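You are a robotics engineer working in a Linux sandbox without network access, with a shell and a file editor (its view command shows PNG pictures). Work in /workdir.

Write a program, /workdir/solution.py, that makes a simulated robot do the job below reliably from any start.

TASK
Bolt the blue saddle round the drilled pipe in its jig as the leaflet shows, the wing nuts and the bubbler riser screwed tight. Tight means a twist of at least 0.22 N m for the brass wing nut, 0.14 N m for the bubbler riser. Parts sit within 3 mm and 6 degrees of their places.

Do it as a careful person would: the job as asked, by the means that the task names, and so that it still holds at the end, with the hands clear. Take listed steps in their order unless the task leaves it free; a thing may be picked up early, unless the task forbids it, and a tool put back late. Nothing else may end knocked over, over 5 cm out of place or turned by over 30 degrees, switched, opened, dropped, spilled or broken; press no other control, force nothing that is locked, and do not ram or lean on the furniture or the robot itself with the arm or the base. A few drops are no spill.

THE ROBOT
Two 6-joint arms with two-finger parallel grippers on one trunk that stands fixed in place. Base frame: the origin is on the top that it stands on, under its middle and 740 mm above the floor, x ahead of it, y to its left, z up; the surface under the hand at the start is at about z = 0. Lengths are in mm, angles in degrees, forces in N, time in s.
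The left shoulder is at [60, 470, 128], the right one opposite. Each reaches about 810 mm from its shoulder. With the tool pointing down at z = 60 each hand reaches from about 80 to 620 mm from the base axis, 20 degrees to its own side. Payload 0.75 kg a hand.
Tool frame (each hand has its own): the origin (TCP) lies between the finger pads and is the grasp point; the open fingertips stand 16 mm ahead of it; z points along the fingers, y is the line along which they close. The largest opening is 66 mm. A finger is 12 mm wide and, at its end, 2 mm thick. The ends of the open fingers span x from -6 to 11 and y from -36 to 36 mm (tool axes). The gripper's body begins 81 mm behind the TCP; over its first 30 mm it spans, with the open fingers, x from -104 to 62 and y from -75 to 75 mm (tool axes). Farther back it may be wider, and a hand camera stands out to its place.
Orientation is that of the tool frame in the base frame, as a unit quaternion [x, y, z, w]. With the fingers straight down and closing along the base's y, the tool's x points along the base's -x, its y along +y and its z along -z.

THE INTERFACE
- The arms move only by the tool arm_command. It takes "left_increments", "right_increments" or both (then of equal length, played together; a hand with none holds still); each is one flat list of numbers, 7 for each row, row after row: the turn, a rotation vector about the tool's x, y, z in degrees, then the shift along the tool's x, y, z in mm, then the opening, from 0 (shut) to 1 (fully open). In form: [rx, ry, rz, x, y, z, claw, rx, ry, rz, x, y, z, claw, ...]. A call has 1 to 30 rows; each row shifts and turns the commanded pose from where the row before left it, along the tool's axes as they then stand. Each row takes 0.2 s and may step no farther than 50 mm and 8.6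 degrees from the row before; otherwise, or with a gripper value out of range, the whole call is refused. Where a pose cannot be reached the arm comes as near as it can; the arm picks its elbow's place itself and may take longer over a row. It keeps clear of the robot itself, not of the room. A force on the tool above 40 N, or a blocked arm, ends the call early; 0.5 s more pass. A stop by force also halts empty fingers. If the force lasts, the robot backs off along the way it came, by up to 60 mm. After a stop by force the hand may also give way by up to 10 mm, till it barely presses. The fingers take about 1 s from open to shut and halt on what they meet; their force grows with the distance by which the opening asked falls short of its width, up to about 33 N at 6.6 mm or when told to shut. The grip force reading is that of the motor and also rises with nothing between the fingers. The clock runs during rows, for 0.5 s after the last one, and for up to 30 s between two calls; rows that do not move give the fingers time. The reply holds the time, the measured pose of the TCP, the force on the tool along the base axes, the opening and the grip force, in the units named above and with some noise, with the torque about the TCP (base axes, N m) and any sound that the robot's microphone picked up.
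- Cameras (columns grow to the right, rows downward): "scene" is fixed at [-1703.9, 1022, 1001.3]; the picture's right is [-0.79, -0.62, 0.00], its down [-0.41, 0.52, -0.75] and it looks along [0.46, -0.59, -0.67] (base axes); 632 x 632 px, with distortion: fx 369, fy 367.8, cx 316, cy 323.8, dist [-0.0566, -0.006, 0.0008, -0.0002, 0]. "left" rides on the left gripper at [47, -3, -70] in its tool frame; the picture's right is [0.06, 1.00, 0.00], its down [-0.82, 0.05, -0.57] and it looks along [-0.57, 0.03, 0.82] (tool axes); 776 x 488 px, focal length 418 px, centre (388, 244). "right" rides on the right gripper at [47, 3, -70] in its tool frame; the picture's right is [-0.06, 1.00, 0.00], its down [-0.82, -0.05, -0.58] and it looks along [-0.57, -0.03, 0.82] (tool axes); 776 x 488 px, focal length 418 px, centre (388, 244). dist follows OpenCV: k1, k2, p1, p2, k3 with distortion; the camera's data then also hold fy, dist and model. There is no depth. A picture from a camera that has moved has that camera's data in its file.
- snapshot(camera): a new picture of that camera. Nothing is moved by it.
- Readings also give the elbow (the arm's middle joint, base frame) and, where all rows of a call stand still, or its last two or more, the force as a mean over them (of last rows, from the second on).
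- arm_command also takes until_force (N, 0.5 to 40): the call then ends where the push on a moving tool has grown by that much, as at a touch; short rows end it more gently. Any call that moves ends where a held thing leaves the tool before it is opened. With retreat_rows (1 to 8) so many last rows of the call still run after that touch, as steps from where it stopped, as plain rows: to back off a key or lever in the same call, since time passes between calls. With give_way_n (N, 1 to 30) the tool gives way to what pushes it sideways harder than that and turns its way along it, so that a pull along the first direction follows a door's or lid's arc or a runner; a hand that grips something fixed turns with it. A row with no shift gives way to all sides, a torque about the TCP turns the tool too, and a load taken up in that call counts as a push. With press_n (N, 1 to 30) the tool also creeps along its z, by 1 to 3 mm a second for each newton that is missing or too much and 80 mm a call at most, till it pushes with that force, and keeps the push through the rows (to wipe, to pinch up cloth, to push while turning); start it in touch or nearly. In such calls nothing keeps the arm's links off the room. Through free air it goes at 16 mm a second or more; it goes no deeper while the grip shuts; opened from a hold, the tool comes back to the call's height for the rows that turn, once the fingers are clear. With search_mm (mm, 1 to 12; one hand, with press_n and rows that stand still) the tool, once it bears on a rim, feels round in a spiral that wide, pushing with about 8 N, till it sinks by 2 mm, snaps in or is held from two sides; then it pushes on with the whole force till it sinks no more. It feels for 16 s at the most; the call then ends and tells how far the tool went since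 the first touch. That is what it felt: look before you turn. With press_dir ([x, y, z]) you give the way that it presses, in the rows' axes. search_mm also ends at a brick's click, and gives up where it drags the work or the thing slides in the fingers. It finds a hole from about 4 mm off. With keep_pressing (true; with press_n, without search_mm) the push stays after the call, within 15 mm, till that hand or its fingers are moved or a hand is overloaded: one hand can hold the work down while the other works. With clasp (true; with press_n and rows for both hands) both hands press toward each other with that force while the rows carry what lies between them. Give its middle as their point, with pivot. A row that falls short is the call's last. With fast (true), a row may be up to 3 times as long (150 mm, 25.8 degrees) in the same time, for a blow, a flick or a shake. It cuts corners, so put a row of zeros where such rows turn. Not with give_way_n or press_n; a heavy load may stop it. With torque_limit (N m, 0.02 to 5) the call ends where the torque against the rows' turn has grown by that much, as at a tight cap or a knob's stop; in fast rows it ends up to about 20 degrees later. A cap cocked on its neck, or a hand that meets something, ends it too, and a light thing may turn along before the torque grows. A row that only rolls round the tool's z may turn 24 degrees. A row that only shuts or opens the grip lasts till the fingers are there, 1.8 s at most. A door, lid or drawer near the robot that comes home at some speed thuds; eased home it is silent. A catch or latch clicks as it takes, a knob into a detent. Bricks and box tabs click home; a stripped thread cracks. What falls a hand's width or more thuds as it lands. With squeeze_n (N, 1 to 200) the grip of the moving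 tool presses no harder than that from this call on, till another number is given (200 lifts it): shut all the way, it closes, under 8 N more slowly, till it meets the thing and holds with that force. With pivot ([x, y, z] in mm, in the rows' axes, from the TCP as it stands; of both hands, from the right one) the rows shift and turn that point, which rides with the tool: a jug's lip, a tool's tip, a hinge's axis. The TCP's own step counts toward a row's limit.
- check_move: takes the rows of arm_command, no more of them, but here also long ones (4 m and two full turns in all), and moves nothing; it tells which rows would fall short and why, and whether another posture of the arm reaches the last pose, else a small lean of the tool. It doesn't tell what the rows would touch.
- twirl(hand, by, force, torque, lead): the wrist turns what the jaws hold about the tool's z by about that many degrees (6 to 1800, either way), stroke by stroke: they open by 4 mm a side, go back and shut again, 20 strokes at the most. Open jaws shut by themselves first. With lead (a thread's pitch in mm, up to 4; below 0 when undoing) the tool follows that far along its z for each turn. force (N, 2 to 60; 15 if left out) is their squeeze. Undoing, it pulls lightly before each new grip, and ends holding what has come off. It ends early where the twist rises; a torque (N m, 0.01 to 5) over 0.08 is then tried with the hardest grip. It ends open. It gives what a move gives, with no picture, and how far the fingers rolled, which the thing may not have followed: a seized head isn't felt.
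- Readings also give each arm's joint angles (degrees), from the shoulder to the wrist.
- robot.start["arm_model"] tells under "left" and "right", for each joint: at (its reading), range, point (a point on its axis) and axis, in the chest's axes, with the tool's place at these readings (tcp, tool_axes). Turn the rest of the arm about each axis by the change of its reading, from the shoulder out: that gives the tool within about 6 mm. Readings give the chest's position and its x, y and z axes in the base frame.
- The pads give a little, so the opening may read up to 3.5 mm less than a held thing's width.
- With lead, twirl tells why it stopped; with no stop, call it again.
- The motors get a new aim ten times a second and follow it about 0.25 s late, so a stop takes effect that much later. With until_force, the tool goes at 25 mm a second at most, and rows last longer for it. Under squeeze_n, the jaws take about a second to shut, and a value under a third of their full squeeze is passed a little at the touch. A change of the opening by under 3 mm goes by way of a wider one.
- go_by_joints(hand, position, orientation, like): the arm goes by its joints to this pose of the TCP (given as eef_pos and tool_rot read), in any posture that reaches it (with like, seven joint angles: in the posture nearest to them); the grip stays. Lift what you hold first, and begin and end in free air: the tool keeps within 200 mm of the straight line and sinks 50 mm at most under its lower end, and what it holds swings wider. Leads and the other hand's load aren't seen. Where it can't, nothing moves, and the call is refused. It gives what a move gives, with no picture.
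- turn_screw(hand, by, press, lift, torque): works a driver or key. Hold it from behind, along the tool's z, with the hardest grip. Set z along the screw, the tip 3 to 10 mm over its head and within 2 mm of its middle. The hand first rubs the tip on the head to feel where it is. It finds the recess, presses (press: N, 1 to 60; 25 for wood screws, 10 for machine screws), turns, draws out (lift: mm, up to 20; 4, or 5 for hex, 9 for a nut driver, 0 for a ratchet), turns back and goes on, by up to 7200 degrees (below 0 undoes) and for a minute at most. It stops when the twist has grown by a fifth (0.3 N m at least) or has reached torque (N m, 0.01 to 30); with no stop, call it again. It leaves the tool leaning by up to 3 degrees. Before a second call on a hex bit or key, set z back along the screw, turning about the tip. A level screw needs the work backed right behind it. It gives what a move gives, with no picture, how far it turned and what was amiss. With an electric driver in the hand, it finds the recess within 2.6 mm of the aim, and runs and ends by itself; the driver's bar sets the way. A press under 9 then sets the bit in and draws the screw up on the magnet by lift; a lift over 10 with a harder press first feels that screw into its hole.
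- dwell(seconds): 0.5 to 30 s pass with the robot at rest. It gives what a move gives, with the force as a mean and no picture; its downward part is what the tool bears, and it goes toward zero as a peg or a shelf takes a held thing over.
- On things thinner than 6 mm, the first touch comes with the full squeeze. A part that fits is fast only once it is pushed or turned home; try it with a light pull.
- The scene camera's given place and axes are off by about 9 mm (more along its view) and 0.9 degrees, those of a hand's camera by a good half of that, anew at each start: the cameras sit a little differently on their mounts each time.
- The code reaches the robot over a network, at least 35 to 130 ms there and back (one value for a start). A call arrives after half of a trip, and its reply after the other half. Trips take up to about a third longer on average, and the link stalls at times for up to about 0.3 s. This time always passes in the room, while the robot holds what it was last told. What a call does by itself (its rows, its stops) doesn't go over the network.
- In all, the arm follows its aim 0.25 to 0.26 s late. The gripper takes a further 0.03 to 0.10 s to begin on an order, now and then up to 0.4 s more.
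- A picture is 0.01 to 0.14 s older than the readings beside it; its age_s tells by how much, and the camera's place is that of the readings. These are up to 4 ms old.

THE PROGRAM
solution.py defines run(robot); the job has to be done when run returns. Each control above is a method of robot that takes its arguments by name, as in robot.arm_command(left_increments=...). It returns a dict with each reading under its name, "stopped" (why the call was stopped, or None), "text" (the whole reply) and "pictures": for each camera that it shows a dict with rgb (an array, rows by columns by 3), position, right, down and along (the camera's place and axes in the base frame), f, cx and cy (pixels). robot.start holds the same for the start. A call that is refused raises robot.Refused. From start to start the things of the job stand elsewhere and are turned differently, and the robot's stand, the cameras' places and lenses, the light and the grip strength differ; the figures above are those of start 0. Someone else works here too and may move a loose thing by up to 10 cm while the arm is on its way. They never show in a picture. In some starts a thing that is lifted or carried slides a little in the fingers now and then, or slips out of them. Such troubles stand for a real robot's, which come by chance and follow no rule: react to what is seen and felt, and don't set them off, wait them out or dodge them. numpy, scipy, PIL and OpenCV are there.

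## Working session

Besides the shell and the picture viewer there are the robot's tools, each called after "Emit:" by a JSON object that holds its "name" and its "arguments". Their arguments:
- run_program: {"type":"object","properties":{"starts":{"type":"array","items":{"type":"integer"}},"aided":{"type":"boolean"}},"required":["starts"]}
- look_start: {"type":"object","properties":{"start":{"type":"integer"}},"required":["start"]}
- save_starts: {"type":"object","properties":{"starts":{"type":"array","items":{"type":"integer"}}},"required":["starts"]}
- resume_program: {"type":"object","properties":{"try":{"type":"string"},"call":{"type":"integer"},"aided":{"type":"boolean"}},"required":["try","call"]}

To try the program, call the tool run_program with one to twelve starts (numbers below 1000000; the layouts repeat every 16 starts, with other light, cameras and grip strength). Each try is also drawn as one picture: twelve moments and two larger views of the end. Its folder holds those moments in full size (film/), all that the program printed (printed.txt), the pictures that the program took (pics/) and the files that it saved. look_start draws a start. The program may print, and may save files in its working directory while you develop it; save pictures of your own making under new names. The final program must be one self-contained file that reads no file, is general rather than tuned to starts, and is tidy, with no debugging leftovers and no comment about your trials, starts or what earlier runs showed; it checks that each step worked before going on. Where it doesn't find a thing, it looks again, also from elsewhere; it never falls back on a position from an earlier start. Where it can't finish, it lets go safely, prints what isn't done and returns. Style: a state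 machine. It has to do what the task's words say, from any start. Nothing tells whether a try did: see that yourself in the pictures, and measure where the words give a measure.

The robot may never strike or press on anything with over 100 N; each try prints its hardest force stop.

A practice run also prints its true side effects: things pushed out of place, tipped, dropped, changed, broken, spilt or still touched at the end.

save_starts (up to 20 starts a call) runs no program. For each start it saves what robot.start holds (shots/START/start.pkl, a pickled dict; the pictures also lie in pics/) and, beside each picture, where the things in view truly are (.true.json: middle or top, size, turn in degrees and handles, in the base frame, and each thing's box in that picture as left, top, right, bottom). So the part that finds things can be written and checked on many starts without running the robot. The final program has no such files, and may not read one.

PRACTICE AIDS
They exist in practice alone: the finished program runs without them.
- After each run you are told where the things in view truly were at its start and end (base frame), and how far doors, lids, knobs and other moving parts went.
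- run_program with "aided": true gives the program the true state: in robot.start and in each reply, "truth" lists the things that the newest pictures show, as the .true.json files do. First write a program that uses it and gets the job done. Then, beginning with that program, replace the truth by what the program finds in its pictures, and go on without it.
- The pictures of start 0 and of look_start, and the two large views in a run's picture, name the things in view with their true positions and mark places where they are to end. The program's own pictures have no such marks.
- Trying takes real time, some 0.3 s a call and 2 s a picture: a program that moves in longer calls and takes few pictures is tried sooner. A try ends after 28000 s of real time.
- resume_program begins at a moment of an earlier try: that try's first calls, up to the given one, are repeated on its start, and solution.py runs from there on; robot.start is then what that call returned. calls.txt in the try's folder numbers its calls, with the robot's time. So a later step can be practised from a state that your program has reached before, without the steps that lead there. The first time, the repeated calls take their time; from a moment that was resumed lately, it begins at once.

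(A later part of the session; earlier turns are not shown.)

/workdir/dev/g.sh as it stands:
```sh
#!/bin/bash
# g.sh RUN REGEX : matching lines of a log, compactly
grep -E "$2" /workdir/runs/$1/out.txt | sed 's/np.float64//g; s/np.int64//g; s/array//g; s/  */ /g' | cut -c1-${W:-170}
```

```bash
cd /workdir && cat src/h_kinds.py src/f_models.py
```

```text
# ---------------------------------------------------------------- kinds of things

PALE, STEEL, BLACK, WOOD = (0.0, 0.0, 0.085), (0.04, -0.06, 0.1), (-0.04, -0.02, 0.08), (0.15, -0.3, 0.12)
BRASS, ORANGE, GREEN, BLUE = (0.1, -0.58, 0.2), (0.65, -0.42, 0.24), (-0.52, -0.45, 0.19), (-0.4, 0.48, 0.25)
UP = np.array([0.0, 0.0, 1.0])


class Grip:
    """The pads close on a handle of a part; the fingertips reach past its middle by depth.

    tool is the hand's pose in the part's frame as it comes, and hold the part's pose in the hand's frame afterwards:
    a part that is taken askew comes square between the pads.
    """

    def __init__(self, handle, depth, yaw=0, tilt=0, roll=0, skew=0):
        self.handle, self.point, self.width = handle, handle.point, handle.width
        self.depth, self.angles = depth, (yaw, tilt, roll, skew)
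        self.cost = handle.cost + 1.5 * handle.depths.index(depth) + abs(skew) / 5
        self.straight = np.hypot(tilt, roll) < 35 and not handle.cost
        self.pad = np.array([PAD_X, 0, FINGERTIP - depth])
        self.opening = min(self.width + (12 if handle.cost < 4 else 8), FULL_OPENING)
        outer, inner = pose(*self.point, rz=yaw) @ pose(rx=roll), pose(ry=tilt) @ DOWN @ pose(*-self.pad)
        self.tool, self.hold = outer @ pose(rx=skew) @ inner, inv(outer @ inner)


class Handle:
    """A place where a part can be gripped. With no yaws it is round."""

    def __init__(self, point, width, depths, yaws=None, rolls=(0,), tilts=range(-48, 49, 12), skews=(0,), cost=0.0):
        self.point, self.width, self.depths = np.array(point, float), width, depths
        self.yaws, self.rolls, self.tilts, self.skews, self.cost = yaws, rolls, tilts, skews, cost

    def grips(self, place, topples):
        """The grips from above, with the part at a place."""
        upright, level = lean_of(place) < 10, np.degrees(np.arctan2(place[2, 1], place[2, 0]))
        yaws = self.yaws or np.arange(0, 360, 15) + (0 if upright else level)
        tilts = range(-180, 180, 6) if topples and not upright else self.tilts
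        angles = grid(yaws, tilts, self.rolls, self.skews)
        turns = Rotation.from_euler("ZXY", np.c_[angles[:, 0], angles[:, 2] + angles[:, 3], angles[:, 1]], degrees=True)
        return [Grip(self, depth, *row) for row in angles[turns.apply(UP) @ place[2, :3] > 0.5] for depth in self.depths]


class Kind:
    """How to know a thing: its shape, its hues by height, the turn after which it looks the same,
    the radius of the blob that it makes, and the heights at which it may stand."""

    def __init__(self, name, mesh, hues, period, radius, heights=(0.0,), handles=(), topples=True):
        self.name, self.mesh, self.hues, self.period, self.radius = name, mesh, hues, period, radius
        self.heights, self.handles, self.topples = heights, handles, topples
        self.middle = (mesh.points.min(0) + mesh.points.max(0)) / 2
        self.size = norm(mesh.points - self.middle).max()
        self.small = self.size < 30

    def resembles(self, other):
        return any(norm(np.subtract(a, b)[:2]) < 0.15 for a in self.hues.values() for b in other.hues.values())

    def yaws(self, period):
        count = max(int(np.ceil(np.radians(period) * self.size / 5)), 1)
        return np.arange(count) * period / count

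    def twins(self, place):
        """The poses in which it looks the same."""
        return [place @ pose(rz=yaw) for yaw in range(0, 360, self.period or 15)]

    def alike(self, a, b):
        """Whether it looks much the same in two poses, apart from their x and y."""
        spin = wrap(yaw_of(inv(a) @ b), self.period or 1)
        return angle_between(a[:3, 2], b[:3, 2]) < 15 and abs(spin) < 15 and abs(a[2, 3] - b[2, 3]) < 6

    @cached_property
    def faces(self):
        """The normals of its hull, each divided by that face's distance from the centre of weight."""
        normals, offsets = np.split(self.mesh.hull, [3], 1)
        return normals / -(offsets + normals @ self.mesh.cloud.mean(0)[:, None])

    def settled(self, ups):
        """For each direction of it that points up as it is let go on the table, the one that does in the end."""
        for _ in range(12):
            ups = -unit(self.faces[(ups @ self.faces.T).argmin(1)])
        return ups

    def grounded(self, attitude):
        """Its pose on the table, with its middle over the origin."""
        return frame([*-attitude[:2, :3] @ self.middle, -(self.mesh.points @ attitude[2, :3]).min()], attitude)

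    @cached_property
    def upright(self):
        """Its poses when it stands as it should."""
        return [pose(z=z, rz=yaw) for z in self.heights for yaw in self.yaws(self.period)]

    @cached_property
    def fallen(self):
        """Its poses when it lies in some other way."""
        rests, twins = [UP], np.array(self.twins(np.eye(4)))[:, :3, :3]
        for up in self.settled(unit(grid(*[about(1, 0.25) + 0.01] * 3))) if self.topples else ():
            if angle_between((twins @ up)[:, None], np.array(rests)).min() > 14:
                rests.append(up)
        return [pose(rz=yaw) @ self.grounded(pose(0, 0, 0, *swing_to(up, UP)))
                for up in rests[1:] for yaw in self.yaws(360 if up[2] > -0.999 else self.period)]

    @cached_property
    def tumbled(self):
        """Its poses about its middle when it leans on something."""
        leans = range(0, 181 if self.topples else 91, 18)
        tips = [tip for lean in leans for tip in circle(lean, 0, 1 + int(20 * np.sin(np.radians(lean))))]
        return [pose(0, 0, 0, *tip) @ pose(rz=spin) @ pose(*-self.middle)
                for tip in tips for spin in range(0, self.period or 1, 30)]


ACROSS, ALONG = (-90, 90), (0, 180)
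BOLTS = Kind("bolt", BOLT, {8: PALE}, 60, 7, handles=[
    Handle((0, 0, 24), 8, (7,)), Handle((0, 0, 20), 8, (3.5, 2, 0.5), cost=2),
    Handle((0, 0, 12), 8, (3.5, 2), cost=5), Handle((0, 0, 2.6), 14, (4, 2), cost=6)])
LOWERS = Kind("lower saddle half", LOWER, {15: BLUE}, 180, 45, handles=[
    Handle((0, 0, 3.5), 48, (2,), ACROSS), Handle((0, 0, 0.5), 23.5, (2, 0), ALONG, cost=1),
    *(Handle((0, y, 17), 48, (6, 1), ACROSS, cost=4) for y in (-42, -21, 21, 42)),
    *(Handle((x, 0, 3.4), 6.8, (6,), ALONG, ACROSS, cost=1) for x in (-17, 17)),
    *(Handle((x, y, 17.4), 4.6, (6,), ALONG, ACROSS, cost=8) for x in (-17, 17) for y in (-32, 32))])
PIPES = Kind("pipe", PIPE, {25: PALE}, 180, 90, (PIPE_RADIUS, 25.0), topples=False, handles=[
    Handle((x, 0, 0), 2 * PIPE_RADIUS, (4.5,), ALONG, range(-180, 180, 12), cost=abs(x) / 3) for x in (0, -20, 20, -42, 42)])
GROMMETS = Kind("grommet", GROMMET, {13: ORANGE}, 0, 9, (0.0, 8.0), handles=[
    Handle((0, 0, 17.5), 14, (4.5, 2.5, 0.5)), Handle((0, 0, 3.5), 11, (2.5, 0.5), cost=3),
    Handle((0, 0, 9.6), 22, (4, 1.5), cost=7), Handle((0, 0, 10.6), 21.2, (2,), range(0, 360, 30), ACROSS, cost=9)])
OUTLETS = Kind("saddle outlet", OUTLET, {12: BLUE}, 180, 45, handles=[
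    Handle((0, 0, 37), 29, (8,), ALONG), Handle((0, 0, 37), 29, (8, 4), cost=1),
    *(Handle((0, y, 4), 48, (6, 1), ACROSS, cost=6) for y in (-42, -21, 21, 42)),
    *(Handle((x, y, 2.3), 4.6, (6,), ALONG, ACROSS, cost=8) for x in (-17, 17) for y in (-32, 32))])
WASHERS = Kind("washer", WASHER, {1: STEEL, 17: STEEL}, 0, 9, (0.0, 16.0), topples=False, handles=[
    Handle((0, 0, 0.9), 20, (5.5, 3.5, 2, 0.5, -0.7), tilts=(0, 12, 24, 36))])
NUTS = Kind("wing nut", NUT, {10: BRASS}, 180, 9, handles=[
    Handle((0, 0, 6), 14.5, (3, 0.5), ALONG, skews=(0, -12, 12, -24, 24)), Handle((0, 0, 19), 34.5, (4, 2, 0), ACROSS, cost=2),
    Handle((0, 0, 6.3), 12.7, (0.5, -2), ALONG, ACROSS, skews=(0, -15, 15), cost=9),
    Handle((0, 0, -0.5), 16.3, (3, 1), (-120, -90, -60, 60, 90, 120), cost=9),
    *(Handle((x, 0, 19), 8.5, (3, 1), ACROSS, cost=12) for x in (-13, 13))])
RISERS = Kind("bubbler riser", RISER, {15: BLACK, 78: GREEN}, 0, 12, handles=[
    Handle((0, 0, 72), 26.3, (8, 5)), *(Handle((0, 0, z), 21, (7, 4), cost=4) for z in (48, 20))])
RACKS = Kind("washer board", RACK, {8: WOOD}, 360, 70, topples=False)
CRADLES = Kind("pipe rest", CRADLE, {10: WOOD}, 180, 90, topples=False)


class Thing:
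    """Something on the bench. A part that is fitted also has a seat: its pose in the jig's frame."""

    def __init__(self, mesh, place, kind=None, merit=1.0):
        self.mesh, self.pose, self.kind, self.merit = mesh, place, kind, merit
        self.seat = None

    @property
    def middle(self):
        return apply(self.pose, self.kind.middle)

    def distance(self, points):
        """How far points lie outside its box."""
        planes = self.mesh.box.planes
        return (apply(inv(self.pose), points) @ planes[:, :3].T + planes[:, 3]).max(-1)

    def pierces(self, other):
        """Whether it would have to stand inside another thing."""
        points = apply(inv(self.pose) @ other.pose, other.mesh.cloud)
        points = points[norm(points - self.kind.middle) < self.kind.size]
        return bool(((points @ self.mesh.hull[:, :3].T + self.mesh.hull[:, 3]).max(1) < -3.5).any())

    def body(self, picture):
        return self.mesh, picture.view @ self.pose

    def grips(self):
        return [grip for handle in self.kind.handles for grip in handle.grips(self.pose, self.kind.topples)]

    def pinches(self):
        """Makeshift grips on whatever of it stands out toward the hand, for a part that lies in a tight spot."""
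        grips, tips = [], [tip for lean in (0, 18, 34, 50) for tip in circle(lean, 0, 1 + lean // 3)]
        for tip, spin, reach in product(tips, range(0, 360, 20), (5, 9)):
            axes = self.pose[:3, :3].T @ turn(tip) @ turn([0, 0, spin])
            points = self.mesh.cloud @ axes
            end = points[:, 2].max() - reach
            points = points[points[:, 2] > end]
            aside = np.abs(points[:, 0] - points[:, 0].mean())
            across, core = points[aside < 6, 1], points[(aside < 4) & (points[:, 2] > end + 2)]
            if len(core):
                left, right = core[core[:, 1] < across.min() + 0.8], core[core[:, 1] > across.max() - 0.8]
                pairs = [(a, b) for a in left for b in right if angle_between(b - a, [0, 1, 0]) < 20]
                if pairs and 2 < np.ptp(across) < 50:
                    point = np.mean(pairs, (0, 1))
                    point[1], depth = (across.min() + across.max()) / 2, point[2] - end
                    yaw, roll, tilt = Rotation.from_matrix(axes).as_euler("ZXY", degrees=True)
                    grips.append(Grip(Handle(axes @ point, np.ptp(across), (depth,), cost=30 - reach), depth, yaw, tilt, roll))
        return grips


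# ---------------------------------------------------------------- the leaflet's steps

class Step:
    """A part and its seat in the jig's frame.

    On its way down the part passes gates: heights over its seat at which it must be centred, on the seat or on the
    part of an earlier step. It is let go at the height release, and then has some play along and about its axes.
    A part with a thread has its pitch, the twist that makes it tight, and the handle by which it is turned.
    """

    def __init__(self, kind, seat, gates, release, play, pitch=0.0, twist=0.0, handle=None):
        self.kind, self.seat, self.gates, self.release, self.play = kind, seat, gates, release, np.array(play)
        self.entry, self.base = gates[0]
        self.pitch, self.twist, self.handle = pitch, twist, handle
        self.part, self.tight, self.passes, self.turned = None, False, 0, 0.0

    @property
    def height(self):
        return self.part.seat[2, 3] - self.seat[2, 3]

    @property
    def done(self):
        return bool(self.part) and (self.tight or not self.twist)

    def mouth(self):
        """Where its part, as it truly sits, takes the next one: at its top, or at the grommet's flange."""
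        return apply(self.part.seat, (9.6 if self.kind is GROMMETS else self.kind.mesh.points[:, 2].max()) * UP)[:2]

    def aim(self):
        """The seat, centred on the part that it is entered on."""
        return frame([*self.base.mouth(), self.seat[2, 3]], self.seat) if self.base else self.seat

    def sits_well(self):
        seat = self.part.seat
        centred = self.kind is not GROMMETS or norm(self.mouth() - self.base.mouth()) < 1.6
        return (centred and norm(seat[:2, 3] - self.aim()[:2, 3]) < 3.5 and self.height < max(self.release, 0) + 3
                and lean_of(seat) < 4 + 2 * self.play[3])


def leaflet_steps():
    sides = (POST_X, -POST_X)
    bolts = [Step(BOLTS, pose(x, 0, POST_TOP - 5), [(5, None)], -2, (0.7, 0.7, 0.3, 1.5, 1.5, 10)) for x in sides]
    lower = Step(LOWERS, pose(z=25.5, rz=90), [(25.6, None)], -1, (1, 1, 1, 1.5, 1.5, 1.5))
    pipe = Step(PIPES, pose(z=47.6, rz=90), [(20, None)], 2, (1, 0.5, 0.7, 4, 0.5, 0.5))
    grommet = Step(GROMMETS, pose(z=55.8), [(8.5, pipe), (2.5, pipe)], 0.5, (1, 1, 1, 5, 5, 1))
    outlet = Step(OUTLETS, pose(z=49.3, rz=90), [(16.9, None), (7, grommet)], 0.7, (1, 1, 1, 3, 1, 1))
    washers = [Step(WASHERS, pose(x, 0, 54.4), [(11.8, bolt)], 4, (0.7, 0.7, 2, 5, 5, 1)) for x, bolt in zip(sides, bolts)]
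    nuts = [Step(NUTS, pose(x, 0, 56.2), [(10, bolt)], 7, (0.7, 0.7, 1.5, 1.5, 1.5, 12), 1.25, 0.22,
                 Handle((0, 0, 10), 14.5, (3,))) for x, bolt in zip(sides, bolts)]
    riser = Step(RISERS, pose(z=82.6), [(10.8, outlet)], 6, (1, 1, 1.5, 1.5, 1.5, 1), 1.81, 0.14, RISERS.handles[0])
    return [*bolts, lower, pipe, grommet, outlet, *washers, *nuts, riser]
# ---------------------------------------------------------------- the things of the job

POST_X, POST_TOP, BOARD_TOP = 40.0, 40.0, 16.0
FLANGE, FLANGE_GAP, PIPE_RADIUS, PRINT_ANGLE = 4.6, 2.5, 16.7, 50.0


def jig_solids():
    """x runs from post to post, y along the pipe."""
    solids = [block(-62.2, 62.2, -125.15, 125.15, 0, BOARD_TOP, lines={0: 0.15})]
    for a in (-1, 1):
        post = [circle(13, BOARD_TOP), circle(13, POST_TOP), hexagon(14.4, POST_TOP), hexagon(14.4, POST_TOP - 5)]
        solids += [Solid(post, trust=0.15, lines={0: 0, 1: 2, 2: 1, 3: 0}).moved(pose(x=a * POST_X)),
                   block(-29.85, 29.85, a * 101.4, a * 115.9, BOARD_TOP, 50.3, trust=0.5, lines={0: 0}),
                   block(-29.85, 29.85, a * 80.1, a * 101.4, BOARD_TOP, 28.8, trust=0.3, lines={0: 0})]
        for b in (-1, 1):
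            solids += [block(b * 17.8, b * 29.85, a * 80.1, a * 101.4, 28.8, 44.1, trust=0.3, lines={0: 0}),
                       spot(3.4, 12, 2).moved(pose(b * 53.5, a * 116.8, BOARD_TOP + 0.3))]
    return solids


def arch():
    """Half a saddle, about the pipe's axis (x)."""
    inner, outer, top = 16.9, 21.4, FLANGE_GAP + FLANGE
    a, b = (np.linspace(s, np.pi - s, 13) for s in (np.arcsin(top / outer), np.arcsin(FLANGE_GAP / inner)))
    bend = np.c_[-outer * np.cos(a), outer * np.sin(a), -inner * np.cos(b), inner * np.sin(b)]
    return strap(24, [(-53, top, -53, FLANGE_GAP), *bend, (53, top, 53, FLANGE_GAP)])


def bolt_holes(z):
    return [spot(4.75, trust=1.5).moved(pose(y=side * POST_X, z=z)) for side in (-1, 1)]


def pipe_solids():
    mouth = circle(6.2, 0, 24)
    mouth[:, 2] = np.sqrt(PIPE_RADIUS ** 2 - mouth[:, 1] ** 2)
    tube = lathe([(13.3, -100), (PIPE_RADIUS, -100), (PIPE_RADIUS, 100), (13.3, 100)], 48, lines={0: 0.5, 3: 0.5})
    return [tube.moved(pose(ry=90)), Solid([mouth, mouth + [0, 0, 0.02]], trust=0, lines={1: 3})]


def nut_solids():
    wing = [(7.6, 4.2), (11.2, 6.5), (15.4, 12), (17.25, 19.1), (15.1, 22.6), (9.8, 22.1), (8.8, 20.4), (6.25, 12.7)]
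    wing = Solid([[(x, y, z) for x, z in wing] for y in (1.5, -1.5)])
    return [lathe([(8.15, 0), (6.65, 12.7), (4.25, 12.7), (4.25, 1)], 24, lines={0: 0.3, 3: 0}), wing, wing.moved(pose(rz=180))]


def rack_solids():
    """The board with a ridge under each washer and a holder at its other end."""
    ridges = [block(-22, 22, y - 4, y + 4, 8, 16, trust=0.3, lines={0: 0}) for y in RIDGES]
    holder = lathe([(12, 8), (12, 16), (6.35, 16), (6.35, 8)], 24, trust=0.5, lines={0: 0, 3: 0})
    return [block(-26, 26, -85, 85, 0, 8, lines={0: 0.2}), *ridges, holder.moved(pose(y=55))]


def cradle_solids():
    """The pipe rest: two V-blocks on a bar."""
    cheek = Solid([[(x, 19.5, 4), (x, 28, 12.5), (x, 19.5, 21), (x, 11, 12.5)] for x in (-10, 10)])
    solids = [block(-55, 55, -7, 7, 0, 8, lines={0: 0.3})]
    for x in (-65, 65):
        solids += [block(x - 10, x + 10, -28, 28, 0, 8, trust=0.5), cheek.moved(pose(x)), cheek.moved(pose(x, rz=180))]
    return solids


RIDGES = (0.0, -55.0)
TURRET = Mesh([lathe([(108, 0), (108, 20), (76, 20), (76, 75), (58, 75), (58, 160)], 16)])
MAST = Mesh([lathe([(55, 0), (55, 60), (40, 60), (40, 560)], 16)])
CRADLE = Mesh(cradle_solids())
LEAFLET = Mesh([Solid([[(0, y, 0), (193, y, 0), (153, y, 265)] for y in (210, -210)], lines={0: 0.3, 1: 0.3})])
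JIG = Mesh(jig_solids())
RACK = Mesh(rack_solids())
BOARDS = {JIG: BOARD_TOP, RACK: 8.0}
BOLT = Mesh([Solid([hexagon(13.05, 0, 6), hexagon(13.05, 5.3, 6)], lines={0: 0.2}),
             lathe([(4, 5.3), (4, 29.3), (3, 31.2)], 24, lines={0: 0.3, 2: 1.5})])
LOWER = Mesh([arch().moved(pose(z=22.2, ry=180)), block(-24, 24, -11.75, 11.75, 0, 4, trust=0.2), *bolt_holes(19.7)])
PIPE = Mesh(pipe_solids())
GROMMET = Mesh([lathe([(5.5, 0), (5.5, 8.5), (11, 8.5), (11, 10.8), (7, 10.8), (7, 20.3), (6.2, 21.2), (3.3, 21.2), (3.3, 12)],
                      24, lines={0: 0.2, 3: 0.4, 4: 0.2, 6: 0.3, 7: 2, 8: 0})])
OUTLET = Mesh([arch().moved(pose(z=-FLANGE_GAP)), *bolt_holes(FLANGE),
               lathe([(14.55, 12), (14.55, 43.4), (14, 44), (11.9, 44), (10.9, 43), (10.9, 22)], lines={0: 0, 5: 0})])
WASHER = Mesh([lathe([(10, 0), (10, 1.8), (4.5, 1.8), (4.5, 0)], 32, lines={0: 0.1, 3: 0})])
NUT = Mesh(nut_solids())
RISER = Mesh([lathe([(10.3, 0), (10.5, 14), (10.5, 62.7)], lines={0: 0.3, 1: 0, 2: 0}),
              lathe([(13.5, 62.7), (12.4, 79.8)], trust=0.3),
              lathe([(11, 84.7), (11, 86.5), (4, 88)], lines={0: 0.3, 2: 0})])
```

```bash
cd /workdir && cat dev/mock.py && time python3 dev/mock.py 020_start3 42 | tail -30
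```

```text
"""mock.py run call: the state machine on a perfect robot with perfect sight, to catch slips of the pen"""
exec(open("/workdir/dev/lib.py").read())
import time
RUN=sys.argv[1];J=job_at(RUN,int(sys.argv[2]));H=J.hand;A=H.arm

N=Job.__new__(Job);Hand0=Hand;Hand=lambda r:H;Job.__init__(N,None);Hand=Hand0
N.overview=shots(RUN,J,range(13));J=N
for t in H.things:
    if t.kind: t.kind=t.kind
class R:
    Refused=KeyError
    def __init__(s): s.t=0;s.at=A.command.copy();s.open=66;s.calls=0;s.pics=0
    def reply(s,stopped=None,tz=0):
        return dict(time_s=round(s.t,1),right_eef_pos=s.at[:3,3]-A.bias,right_tool_rot=Rotation.from_matrix(s.at[:3,:3]).as_quat(),right_opening=s.open,stopped=stopped,text='',
            right_wrist_force=[0,0,0],right_wrist_torque=[0,0,tz],right_finger_force=0,**{'right_joint angles':[0]*7})
    def arm_command(s,right_increments,**k):
        rows=np.reshape(right_increments,(-1,7));assert 0<len(rows)<=30;s.calls+=1
        m=3 if k.get('fast') else 1
        if J.step and J.step.part and J.step.twist and J.step.height<.5 and 'torque_limit' in k: rows=rows[:1]
        for r in rows:
            assert norm(r[:3])<=8.6*m and norm(r[3:6])<=50*m
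            s.at=s.at@pose(*r[3:6],*r[:3]);s.t+=.2;s.open=66*r[6] or 24
            q=joints_for(s.at);assert (q>JOINT_LOW-.1).all() and (q<JOINT_HIGH+.1).all(),q
        s.t+=.6
        low=J.step and J.step.part and J.step.twist and J.step.height<.5
        return s.reply('torque' if low and 'torque_limit' in k else None,1)
    def go_by_joints(s,hand,position,orientation,like):
        s.at=frame(position+A.bias,Rotation.from_quat(orientation).as_matrix());return s.reply()
    def snapshot(s,camera):
        c=s.at@CAMERA_MOUNT;s.pics+=1
        return dict(pictures=dict(right=dict(rgb=np.zeros((488,776,3),np.uint8),f=418,cx=388,cy=244,position=c[:3,3],right=c[:3,0],down=c[:3,1],along=c[:3,2])))
H.tried=[];Arm.allows=lambda *a:True;time.sleep=lambda s:0
A.robot=H.robot=J.robot=R();A.lead=lambda q,w:np.zeros(6)
def refine(p,t,*a,**k):
    r=Thing(t.mesh,t.pose,t.kind,.8);r.support=r.last=np.float64(.8);return r
Calibration.see_jig=lambda *a,**k:True
rolls=[5,0,0,0]
def roll_by_print(*a): return rolls.pop(0)
t0=time.time();J.run(J.choose);print(A.robot.calls,A.robot.pics,time.time()-t0)
  shut 24 0 [-0.54 -0.07  0.4  -0.27  0.12  0.07]
  load 0.8 24 [ 0.  0.  0.  0.  0. -0.]
>> fit bubbler riser 511.0
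  load 0.8 24 [ 0.  0. -0.  0.  0.  0.]
  seated saddle outlet 0.8 0.8 [0. 0. 0. 0. 0. 0.] [  0.     0.    49.3    0.     0.   -89.99] 
  load 0.8 24 [-0.  0. -0.  0.  0. -0.]
  gate 10.8 (0, 0) [0. 0.] jig 0.7467226478701176 [-0.04  0.06 12.96 -0.01  0.07 -0.02]
      at [-0.49 -0.34  6.82 -0.75  0.67 -0.01] [0, 0, 0]
    regrip 24 [  -0.35    0.27    6.02   -0.      0.   -151.15] 
    drive True 2.5 160.2 [0, 0, 1] [0, 0, 0] [-0.2  -0.19  0.25] 24 
>> check bubbler riser 534.6
  seated bubbler riser 0.8 0.8 [0. 0. 0. 0. 0. 0.] [   0.      0.     88.6    -0.     -0.   -110.96] 
>> choose bubbler riser 534.6
>> tighten bubbler riser 534.6
  seated bubbler riser 0.8 0.8 [0. 0. 0. 0. 0. 0.] [   0.      0.     88.6    -0.     -0.   -110.96] 
    drive True 5.0 160.2 [0, 0, 1] [0, 0, 0] [ 0.05 -0.39  2.79] 24 
    drive True 3.4 160.2 [0, 0, 1] [0, 0, 0] [ 0.09 -0.31  1.08] 24 
    drive True 1.8 160.2 [0, 0, 1] [0, 0, 0] [ 0.1  -0.41 -0.52] 24 
    drive True 0.2 160.2 [0, 0, 1] [0, 0, 0] [ 0.08 -0.37 -2.13] 24 
  wound 1281 False -0.4    
>> choose bubbler riser 599.4
>> tighten bubbler riser 599.4
  seated bubbler riser 0.8 0.8 [0. 0. 0. 0. 0. 0.] [   0.      0.     82.16   -0.     -0.   -110.96] 
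    drive False -1.4 -155.2 [0, 0, 1] [0, 0, 0] [ 0.32  0.21 -0.45] 24 
    twist -151.2 [0, 0, 1] 24 0 [-0.1   0.12 -0.46] 
  wound 5 True -0.5    
>> choose bubbler riser 607.6
>> finish None 607.6
Done: the saddle is bolted round the pipe; the wing nuts and the riser are tight.
334 92 11.08130168914795
real	0m12.664s
user	0m11.734s
sys	0m0.796s
```

```bash
cd /workdir && cat src/a_geom.py src/i_find.py; cat dev/build.py; ls dev keep
```

```text
import heapq
import re
import time
from contextlib import suppress
from functools import cache, cached_property
from itertools import product

import cv2
import numpy as np
from scipy.spatial import ConvexHull
from scipy.spatial.transform import Rotation


# ---------------------------------------------------------------- geometry (mm, degrees)

def turn(vector):
    return cv2.Rodrigues(np.radians(np.asarray(vector, float)))[0]


def turn_of(matrix):
    return Rotation.from_matrix(matrix[:3, :3]).as_rotvec(degrees=True)


def pose(x=0.0, y=0.0, z=0.0, rx=0.0, ry=0.0, rz=0.0):
    """A shift with a turn given as a rotation vector."""
    out = np.eye(4)
    out[:3, :3] = turn([rx, ry, rz])
    out[:3, 3] = x, y, z
    return out


def frame(position, axes):
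    out = np.eye(4)
    out[:3, :3] = axes[:3, :3]
    out[:3, 3] = position
    return out


def inv(t):
    return frame(-t[:3, :3].T @ t[:3, 3], t[:3, :3].T)


def apply(t, points):
    return np.asarray(points, float) @ t[:3, :3].T + t[:3, 3]


def six(t):
    return np.r_[t[:3, 3], turn_of(t)]


def nudged(t, step):
    """t shifted and turned about its own origin, along the axes of its parent."""
    return frame(t[:3, 3] + step[:3], turn(step[3:6]) @ t[:3, :3])


def gap(a, b):
    """The step with which nudged() takes b to a."""
    return np.r_[a[:3, 3] - b[:3, 3], turn_of(a[:3, :3] @ b[:3, :3].T)]


def yaw_of(t):
    return np.degrees(np.arctan2(t[1, 0] - t[0, 1], t[0, 0] + t[1, 1]))


def lean_of(t):
    return np.degrees(np.arccos(np.clip(t[2, 2], -1, 1)))


def wrap(angle, period=360.0):
    return (angle + period / 2) % period - period / 2


def norm(v):
    return np.linalg.norm(v, axis=-1)


def unit(v):
    return v / np.maximum(norm(v), 1e-9)[..., None]


def swing_to(a, b):
    """The least turn, as a rotation vector, that takes direction a to direction b."""
    axis = np.cross(a, b)
    return np.degrees(np.arctan2(norm(axis), np.dot(a, b))) * (unit(axis) if norm(axis) > 1e-9 else np.array([1.0, 0, 0]))


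def grid(*axes):
    return np.stack(np.meshgrid(*axes, indexing="ij"), -1).reshape(-1, len(axes))


def about(span, step):
    """Evenly spaced numbers from -span to span."""
    return step * np.arange(-int(span / step), int(span / step) + 1)


def precision(*sigmas):
    return np.diag(1 / np.concatenate([np.atleast_1d(s) for s in sigmas]).astype(float) ** 2)


def slopes(function, x, step=1e-3):
    """A function's value and its Jacobian."""
    value = function(x)
    return value, np.stack([(function(x + d) - value) / step for d in step * np.eye(len(x))], -1)


def angle_between(a, b):
    return np.degrees(np.arccos(np.clip((unit(a) * unit(b)).sum(-1), -1, 1)))


def steps_to(start, end, step):
    """Evenly spaced numbers after start, up to end."""
    return np.linspace(start, end, 2 + int(abs(end - start) / step))[1:]


def cheapest(options, *costs):
    """The option with the least sum of costs, and that sum. Later costs are worked out only where they can matter."""
    heap = [(0.0, i, 0) for i in range(len(options))]
    while heap:
        total, i, stage = heapq.heappop(heap)
        if stage == len(costs):
            return options[i], total
        total += costs[stage](options[i])
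        if np.isfinite(total):
            heapq.heappush(heap, (total, i, stage + 1))
    return None, np.inf
# ---------------------------------------------------------------- finding things in pictures

def hiders(picture, thing, others):
    """Those of the other things that may stand between the camera and this one."""
    eye, sight = picture.camera[:3, 3], thing.middle - picture.camera[:3, 3]
    line = eye + np.linspace(0, 1, 30)[:, None] * sight
    return [other.body(picture) for other in others if other.distance(line).min() < thing.kind.size]


def shown(picture, points, thing, others):
    """Which points of a thing are in the picture and not behind other things."""
    seen = apply(picture.view, points)
    free = picture.shows(picture.project(seen)) & (seen[:, 2] > 20)
    free[free] = ~hidden(seen[free], hiders(picture, thing, others))
    return free


def best_views(pictures, thing, others, count):
    """The pictures that show most of a thing."""
    points = apply(thing.pose, thing.mesh.cloud[::max(1, len(thing.mesh.cloud) // 40)])
    shares = np.array([shown(picture, points, thing, others).mean() for picture in pictures])
    worth = (shares > 0.4) * shares ** 2 / [norm(picture.camera[:3, 3] - points.mean(0)) for picture in pictures]
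    return [pictures[i] for i in np.argsort(worth)[::-1][:count] if worth[i] > 0]


def hue_share(pictures, thing, others=()):
    """The share of a thing's visible surface that has its hues."""
    shares = []
    for picture in pictures:
        mask = picture.silhouette([thing.body(picture)]) & ~picture.blind
        pixels = np.argwhere(cv2.erode(mask.astype(np.uint8), np.ones((3, 3))))[:, ::-1]
        shares += [picture.likeness(thing.kind.hues.values(), pixels).mean()] if len(pixels) else []
    return float(np.mean(shares)) if shares else 0.0


def refine(pictures, thing, sigmas, others=(), reaches=(4, 2.5, 1.5, 1.0, 1.0), centre=None):
    """The thing fitted to the pictures. The sigmas tell how far it may be off along and about the axes of centre."""
    centre = pose(*thing.middle) if centre is None else centre
    screens = [(p, *body, False) for p in pictures for body in hiders(p, thing, others)]

    def placed(x):
        return centre @ pose(*x) @ inv(centre) @ thing.pose

    fit = Fit(lambda x: [(p, thing.mesh, p.view @ placed(x), True) for p in pictures] + screens,
              np.zeros(6), np.zeros(6), precision(sigmas), reaches, spacing=3.0 if thing.kind.small else 6.0)
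    support = sum(fit.support[i] * fit.seen[i] for i in fit.seen) / (sum(fit.seen.values()) + 15)
    fitted = Thing(thing.mesh, placed(fit.x), thing.kind)
    fitted.support, fitted.share = support, hue_share(pictures, fitted)
    fitted.last = np.float64(fit.support.get(len(pictures) - 1, 0))
    fitted.merit = support * min(1.0, 0.3 + 1.5 * fitted.share)
    return fitted


def identify(pictures, kind, point, span, attitudes, others=(), rise=0.0):
    """The likeliest pose of a thing within span of a point, or None. Its height is known but for rise."""
    views = best_views(pictures, Thing(kind.mesh, pose(*point) @ attitudes[0], kind), others, 3)
    if not views:
        return None
    scale = min(norm(apply(p.view, point + 10 * UP)) for p in views) / views[0].f
    spread = 4 if max(kind.size / 12, span / 8) > 2 * scale else 2
    shifts = grid(*[about(span, 0.8 * spread * scale)] * 2, about(rise, 2 * spread * scale))

    def slid(start):
        outlines = [Outline(p, kind.mesh, p.view @ start, spacing=max(3, kind.size / scale / 9)) for p in views]
        merit = sum(o.weights.sum() * o.sweep(o.picture.view @ start, shifts @ o.picture.camera[:3, :3], spread)
                    for o in outlines) / (sum(o.weights.sum() for o in outlines) + 5)
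        return merit.max(), pose(*shifts[merit.argmax()]) @ start

    def best(starts, count):
        """Fit from the likeliest few that differ."""
        places = []
        for _, place in sorted(map(slid, starts), key=lambda entry: -entry[0]):
            if len(places) < count and not any(kind.alike(place, other) for other in places):
                places.append(place)
        leans = [10 if rise else 0.5 if lean_of(place) < 1 else 5 for place in places]
        return [refine(views, Thing(kind.mesh, place, kind), (5, 5, 1.5 + rise / 4, lean, lean, 10), others)
                for place, lean in zip(places, leans)]

    def merit(thing):
        return thing.merit * (1.05 if lean_of(thing.pose) < 3 else 1)

    fallen = kind.topples and len(attitudes) > len(kind.upright)
    thing = max(best([pose(*point) @ attitude for attitude in attitudes], 5 if fallen or rise else 2), key=merit)
    if fallen and not rise and 0.35 < thing.merit < 0.75:
        spot = pose(*point[:2], apply(thing.pose, kind.mesh.points)[:, 2].min())
        tips = [pose(rx=rx, ry=ry) for angle in (12, 26) for rx, ry, _ in circle(angle, 0, 8)]
        thing = max(thing, *best([spot @ kind.grounded(tip @ thing.pose) for tip in tips], 2), key=merit)
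    return thing


def turned_to_hole(pictures, pipe):
    """The pipe's pose, rolled so that its hole is where the pictures show it, or else at the side that they don't show."""
    axes = pose(*pipe.pose[:3, 3], rz=np.degrees(np.arctan2(pipe.pose[1, 0], pipe.pose[0, 0])))
    rolls, disc = about(180, 2), np.r_[circle(2, PIPE_RADIUS, 4), circle(4.2, PIPE_RADIUS - 0.5, 8)]
    places = [axes @ pose(x, rx=roll) for x, roll in grid(about(6, 2), rolls)]
    spots = np.array([apply(place, disc) for place in places])
    total, views = np.zeros(len(places)), np.zeros(len(places))
    for picture in pictures:
        pixels = [picture.project(apply(picture.view, spots + x * axes[:3, 0])) for x in (0, -15, 15)]
        hole, left, right = (picture.look_up(picture.smooth[..., 1], p).mean(1) + 10 for p in pixels)
        facing = (unit(picture.camera[:3, 3] - spots[:, 0]) * [place[:3, 2] for place in places]).sum(1)
        weight = np.all([picture.shows(p).all(1) for p in pixels], 0) * np.maximum(facing - 0.25, 0)
        total, views = total + weight * (1 - hole / np.minimum(left, right)), views + weight
    darkness = total / (views + 0.1)
    best = darkness.argmax() if darkness.max() > 0.25 else (views - 1e-3 * np.array([lean_of(p) for p in places])).argmin()
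    print('  hole', darkness.max().round(2), six(inv(axes) @ places[best]))  #dbg
    return places[best]


def roll_by_print(picture, axes):
    """How far the pipe is rolled about the x of some level axes, told by the red print along it; None if none shows."""
    angles, ends = about(80, 1), np.r_[-80:-46:0.5, 46:80:0.5]
    normals = np.c_[0 * angles, -np.sin(np.radians(angles)), np.cos(np.radians(angles))] @ axes[:3, :3].T
    spots = axes[:3, 3] + PIPE_RADIUS * normals[:, None] + ends[:, None] * axes[:3, 0]
    pixels = picture.project(apply(picture.view, spots))
    bare = picture.shows(pixels) & ((unit(picture.camera[:3, 3] - spots) * normals[:, None]).sum(-1) > 0.2)
    chroma = picture.look_up(picture.chroma, pixels).astype(float)
    bare &= chroma[..., 0] > chroma[..., 1] - 0.1
    if bare.sum() < 500:
        return None
    ink = bare * np.clip(chroma.sum(-1) - np.median(chroma[bare].sum(-1)) - 0.04, 0, 0.3)
    ink = ink.sum(1) / (bare.sum(1) + 10)
    near = np.abs(angles - angles[np.convolve(ink, np.ones(19), "same").argmax()]) < 14
    print('  ink', ink[near].mean().round(3), ink[~near].mean().round(3), bare[near].sum(1).min())  #dbg
    if ink[near].mean() < 0.008 + 3 * ink[~near].mean() or bare[near].sum(1).min() < 30:
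        return None
    middle = np.average(angles[near], weights=ink[near])
    return middle - np.sign(middle) * PRINT_ANGLE


def blobs(pictures, kind, known, area, count, levels=(0,)):
    """Points within area (x0, x1, y0, y1), at some levels, over which the pictures show a kind's hues."""
    step = max(2.0, kind.radius / 10)
    xs, ys = np.arange(*area[:2], step), np.arange(*area[2:], step)
    points = grid(levels, xs, ys)[:, [1, 2, 0]]
    sums = np.zeros((len(kind.hues), 2, len(points)))
    for picture in pictures:
        taken = picture.silhouette([thing.body(picture) for thing in known], 3)
        for (total, views), (height, hue) in zip(sums, kind.hues.items()):
            seen = apply(picture.view, points + height * UP)
            pixels = picture.project(seen)
            free = np.flatnonzero(picture.shows(pixels) & (seen[:, 2] > 20) & ~picture.look_up(taken, pixels))
            weight = (300 / norm(seen[free])) ** 2
            total[free] += weight * picture.likeness([hue], pixels[free])
            views[free] += weight

    def share(layer, radius):
        total, views = ([cv2.GaussianBlur(level, (0, 0), radius / 2 / step) for level in a.reshape(-1, len(xs), len(ys))]
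                        for a in layer)
        return np.ravel(total) / (np.ravel(views) + 0.25)

    merit = np.max([share(layer, kind.radius) - share(layer, 3 * kind.radius) for layer in sums], 0)
    for thing in known:
        if thing.mesh is LEAFLET:
            merit[thing.distance(points + UP) < 14] = 0
    found = []
    while len(found) < count and merit.max() > 0.02:
        found.append(points[merit.argmax()])
        merit[norm((points - found[-1]) * [1, 1, 0.5]) < min(1.8 * kind.radius, 60)] = 0
    return found


def square(point, span):
    return point[0] - span, point[0] + span, point[1] - span, point[1] + span


def leads(pictures, kind, known, area, fallen):
    """Where and how a thing may lie, as arguments for identify: on the table or a board, or fallen onto the work."""
    boards = [thing for thing in known if thing.mesh in BOARDS and (fallen or thing.mesh is RACK and kind.small)]
    others = [thing for thing in known if thing not in boards]
    ridges = [apply(board.pose, (0, y, 0)) * [1, 1, 0] for board in boards if board.mesh is RACK for y in RIDGES]
    points = [point for point in ridges if kind is WASHERS and area[0] < point[0] < area[1] and area[2] < point[1] < area[3]
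              and all(thing.distance(point + 17 * UP) > 5 for thing in others)]
    for point in points + blobs(pictures, kind, others, area, 14 if not fallen else 10 if kind.small else 4):
        attitudes = kind.upright
        if fallen:
            floor = max([BOARDS[board.mesh] for board in boards if board.distance(point + UP) < 0], default=0)
            attitudes = attitudes + [pose(z=floor) @ attitude for attitude in kind.fallen + (attitudes if floor else [])]
        yield point, 9 if kind.size < 50 else 0.45 * kind.size, attitudes, others
    for jig in (board for board in boards if board.mesh is JIG and kind.small):
        x0, x1, y0, y1 = square(jig.pose[:2, 3], 120)
        shared = max(x0, area[0]), min(x1, area[1]), max(y0, area[2]), min(y1, area[3])
        doubles = [thing for thing in others if thing.kind and thing.kind.resembles(kind)]
        if min(np.diff(shared)[::2]) > 10:
            for point in blobs(pictures, kind, doubles, shared, 3, range(24, 96, 8)):
                yield point + min(kind.hues) * UP, 7, kind.tumbled, others, 12


def search(pictures, kind, known, area, count=1, fallen=False, least=0.45):
    """Up to count things of a kind in an area, the likeliest first."""
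    found = []
    for lead in leads(pictures, kind, known, area, fallen):
        thing = identify(pictures, kind, *lead)
        if thing and not (kind.small and any(thing.pierces(board) for board in known if board.mesh in BOARDS)):
            found = sorted([*found, thing], key=lambda t: -t.merit)
        found = [t for i, t in enumerate(found) if all(norm(t.middle - u.middle) > kind.size for u in found[:i])][:count]
        if len(found) == count and found[-1].merit > 0.7:
            break
    found = [thing for thing in found if thing.merit > least]
    for pipe in found if kind is PIPES else ():
        pipe.pose = turned_to_hole(pictures, pipe)
    return found


def mat_hue(pictures):
    """The hue of the bench's mat, which fills most of the pictures."""
    chroma = np.concatenate([picture.chroma[~picture.blind][::50] for picture in pictures], dtype=float)
    counts, xs, ys = np.histogram2d(*chroma.T, bins=about(0.8, 0.02))
    i, k = np.unravel_index(cv2.GaussianBlur(counts, (0, 0), 1.5).argmax(), counts.shape)
    return xs[i] + 0.01, ys[k] + 0.01, 0.07


def mat_share(pictures, points):
    """For each row of points, the share of the mat in what the pictures show there."""
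    hue, total, views = mat_hue(pictures), 0, 1
    for picture in pictures:
        seen = apply(picture.view, points)
        pixels = picture.project(seen)
        free = picture.shows(pixels) & (seen[..., 2] > 20)
        total, views = total + (free * picture.likeness([hue], pixels)).sum(-1), views + free.sum(-1)
    return total / views


def spot_leaflet(pictures, near):
    """A leaflet that stands at the edge of the bench."""
    shifts, best = grid(about(130, 3), about(260, 8), [0]), (0, pose(*near))
    face = grid([5], about(200, 40), [0, 40, 80]) @ [[1, 0, 0], [0, 1, 0], [0.58, 0, 1]]
    covered = np.exp(-8 * mat_share(pictures, face + [*near, 0] + shifts[:, None]))
    for yaw in about(7.5, 1.5):
        start = pose(*near, rz=yaw)
        merit = covered * sum(Outline(p, LEAFLET, p.view @ start, spacing=25, whole=True).sweep(
            p.view @ start, shifts @ p.camera[:3, :3], 4) for p in pictures)
        best = max(best, (merit.max(), pose(*shifts[merit.argmax()]) @ start), key=lambda entry: entry[0])
    return Thing(LEAFLET, best[1], merit=best[0])


def free_spot(pictures, things):
    """A patch of bare mat, in easy reach, on which a part can be set down."""
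    spots = np.array([radial(azimuth, radius, 0)[:3, 3] for azimuth, radius in grid(range(-25, 90, 4), range(240, 480, 20))])
    room = np.min([thing.distance(spots + 4 * UP) for thing in things], 0)
    bare = mat_share(pictures, spots[:, None] + np.concatenate([circle(radius, 0, 12) for radius in (20, 45, 70)]))
    return spots[(np.minimum(room, 130) + 200 * bare - np.abs(norm(spots[:, :2] - SHOULDER[:2]) - 350) / 5).argmax()]
import glob,sys,pickle,base64,zlib
"""build.py final | dev [files] [run@call]"""
parts=[open(f).read().strip('\n') for f in sorted(glob.glob('/workdir/src/*.py'))]
s='\n\n\n'.join(parts)+'\n'
if sys.argv[1]=='final': s=''.join(l for l in s.splitlines(True) if not l.rstrip().endswith('#dbg'))
else:
    for f in sys.argv[2:]:
        if '@' in f:
            run,call=f.split('@');st=pickle.load(open(f'/workdir/runs/{run}/states.pkl','rb'))[int(call)]
            s+=f"\nCALL0={call}\nSTATE={base64.b64encode(zlib.compress(st[1])).decode()!r}\n";print('state',st[0])
        else: s+='\n\n'+open(f).read()
    s+=open('/workdir/dev/wrap.py').read()
compile(s,'solution.py','exec')
open('/workdir/solution.py','w').write(s)
dev:
ba.pkl
ba.py
ba2.py
base0.py
build.py
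cal0.py
cal8.pkl
cal_start1.pkl
common.py
cov.py
d1.py
d2.py
d3.py
d4.py
d5.py
d6.py
data.py
drop.py
e1.py
e2.py
e3.py
ed.py
f1.py
g.sh
j1.py
kin0.py
lay.py
lib.py
mock.py
o.sh
p1.py
r1.py
r2.py
reg.py
s1.py
s2.py
s3.py
s4.py
s5.py
shapes.py
sheet.py
t1.py
t10.py
t100.py
t101.py
t102.py
t11.py
t12.py
t13.py
t14.py
t2.py
t20.py
t21.py
t22.py
t23.py
t3.py
t30.py
t31.py
t4.py
t40.py
t41.py
t5.py
t50.py
t51.py
t52.py
t53.py
t6.py
t60.py
t61.py
t62.py
t63.py
t64.py
t65.py
t66.py
t67.py
t68.py
t69.py
t7.py
t70.py
t71.py
t72.py
t73.py
t74.py
t75.py
t76.py
t77.py
t78.py
t79.py
t8.py
t80.py
t81.py
t82.py
t83.py
t84.py
t85.py
t86.py
t87.py
t88.py
t89.py
t9.py
t90.py
t91.py
t92.py
t93.py
t94.py
t95.py
t96.py
t97.py
wrap.py
x1.py
x10.py
x11.py
x12.py
x2.py
x3.py
x4.py
x5.py
x6.py
x7.py
x8.py
x8a.py
x9.py

keep:
010_start13
010_start2
010_start5
010_start9
src_020
src_022
src_023pre
src_024
src_025
src_026
src_028
src_030
src_before_threads
```

```bash
cd /workdir && for s in 35 39 43 49; do echo == $s; W=170 dev/g.sh 030_start$s 'grip bolt|rest|found bolt|TROUBLE' | head -30; done
```

```text
== 35
 found bolt [(([154.61, 47.44, -1.78, 0.03, 0.03, 6.97]), (0.65)), (([374.23, -43.38, -1.38, -0.04, 0.01, -3.37]), (0.62))]
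 grip bolt 0.0 (([ 0., 0., 24.]), ([2.5, 0. , 9. ]), ((30), (0), (0), (0)))
TROUBLE the bolt is not in the hand
 found bolt []
 found bolt []
 found bolt []
 found bolt [(([ 367.31, -126.27, 6.32, -34.81, 91.08, -13.83]), 97, (0.6))]
 found bolt [(([ 367.31, -126.27, 6.32, -34.81, 91.08, -13.83]), 97, (0.6))]
 found bolt [(([ 367.31, -126.27, 6.32, -34.81, 91.08, -13.83]), 97, (0.6))]
 found bolt [(([ 367.31, -126.27, 6.32, -34.81, 91.08, -13.83]), 97, (0.6)), (([ 132.95, -395.3 , 9.34, 1.19, 97.65, -65.66]), 90, (0.55))]
 found bolt [(([ 367.31, -126.27, 6.32, -34.81, 91.08, -13.83]), 97, (0.6)), (([ 132.95, -395.3 , 9.34, 1.19, 97.65, -65.66]), 90, (0.55))]
 grip bolt inf None
 grip bolt 36.1 (([ 0., 0., 20.]), ([ 2.5, 0. , 14. ]), ((30.167420181590558), (-102.0), (0.0), (0.0)))
 rest [ 340.89 -516.94 8.41 -25.77 96.24 -22.05] 98.75561052434897
 found bolt [(([ 341.23, -516.28, 7.11, -24.85, 94.38, -22.39]), 97, (0.66))]
 grip bolt 0.0 (([ 0., 0., 24.]), ([2.5, 0. , 9. ]), ((60), (0), (0), (0)))
 grip bolt inf None
 grip bolt 34.5 (([ 0., 0., 20.]), ([ 2.5, 0. , 12.5]), ((29.707803513001807), (-96.0), (0.0), (0.0)))
 rest [ 340.79 -516.92 7.04 -25.03 93.59 -22.61] 96.00589914806706
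 found bolt [(([ 341.78, -516.22, 6.67, -24.9 , 94.57, -22.95]), 97, (0.66))]
 grip bolt inf None
 grip bolt 36.9 (([ 0., 0., 20.]), ([ 2.5, 0. , 12.5]), ((-149.90017829423275), (102.0), (0.0), (0.0)))
 rest [ 371.82 -517.03 7.04 -116.63 -30.86 104.82] 96.00589914806677
 found bolt [(([ 371.04, -516.36, 6.73, -116.43, -33.41, 105.88]), 96, (0.62))]
 grip bolt 21.8 (([ 0., 0., 20.]), ([ 2.5, 0. , 15.5]), ((45.36739945228817), (-60.0), (0.0), (0.0)))
TROUBLE the arm was stopped
 grip bolt 23.8 (([ 0., 0., 20.]), ([ 2.5, 0. , 15.5]), ((-149.63260054771183), (54.0), (0.0), (0.0)))
TROUBLE the grommet sits badly
TROUBLE the grommet does not go in
 rest [ 356.31 -516.93 0. -0. 0. -25.11] 5.0509930079323e-06
== 39
 found bolt [(([ 144.5 , -215.76, -1.35, -0.02, 0.08, 9.63]), (0.81)), (([308.48, -72.54, -0.8 , -0.02, -0.02, 3.8 ]), (0.64))]
 grip bolt 0.0 (([ 0., 0., 24.]), ([2.5, 0. , 9. ]), ((60), (0), (0), (0)))
 grip bolt 0.0 (([ 0., 0., 24.]), ([2.5, 0. , 9. ]), ((60), (0), (0), (0)))
TROUBLE the grommet is not in the hand
 rest [ 366.7 -520.18 15.67 -148.9 12.78 -89.5 ] 117.92375816621532
 rest [ 376.23 -510.66 5.79 8.77 89.07 -147.11] 62.47416990461585
 rest [ 374.83 -510.86 5.46 0.35 85.23 -142.99] 61.12151504920417
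TROUBLE the saddle outlet does not go in
 rest [ 376.03 -516.84 7.96 4.18 -9.9 134.92] 8.423142797159878
TROUBLE the saddle outlet is not where it was
TROUBLE the washer is not in its place
== 43
 found bolt [(([ 266.08, -360. , -1.1 , 0.06, -0.06, 25.7 ]), (0.8)), (([296.32, -32.22, -1.35, -0.02, -0.04, -8.11]), (0.72))]
 grip bolt 0.0 (([ 0., 0., 24.]), ([2.5, 0. , 9. ]), ((60), (0), (0), (0)))
 grip bolt 0.0 (([ 0., 0., 24.]), ([2.5, 0. , 9. ]), ((0), (0), (0), (0)))
TROUBLE the wing nut is not in its place
TROUBLE the washer sits badly
 rest [ 340.76 -494.37 1.32 0.2 -9.29 -0.28] 9.295012479928468
TROUBLE the bubbler riser is not in the hand
 rest [ 337.74 -495.84 0.44 -2.36 0.78 -42.91] 2.4271639727196526
== 49
 found bolt [(([338.69, 65.74, -1.01, -0.04, -0.07, 19.4 ]), (0.76)), (([344.51, 102.18, -0.93, 0.04, 0.06, 14.51]), (0.67))]
 grip bolt 1.7 (([ 0., 0., 24.]), ([2.5, 0. , 9. ]), ((45), (-12), (0), (0)))
 grip bolt 2.7 (([ 0., 0., 24.]), ([2.5, 0. , 9. ]), ((45), (-24), (0), (0)))
TROUBLE the grommet is not in the hand
TROUBLE the grommet is not in the hand
TROUBLE the bubbler riser is not in the hand
 rest [ 94.26 -148.14 10.25 40.73 97.9 -103.13] 87.08944705665284
 rest [ 95.8 -190.18 0.6 3.44 3.87 -179.18] 3.3139415440309032
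```

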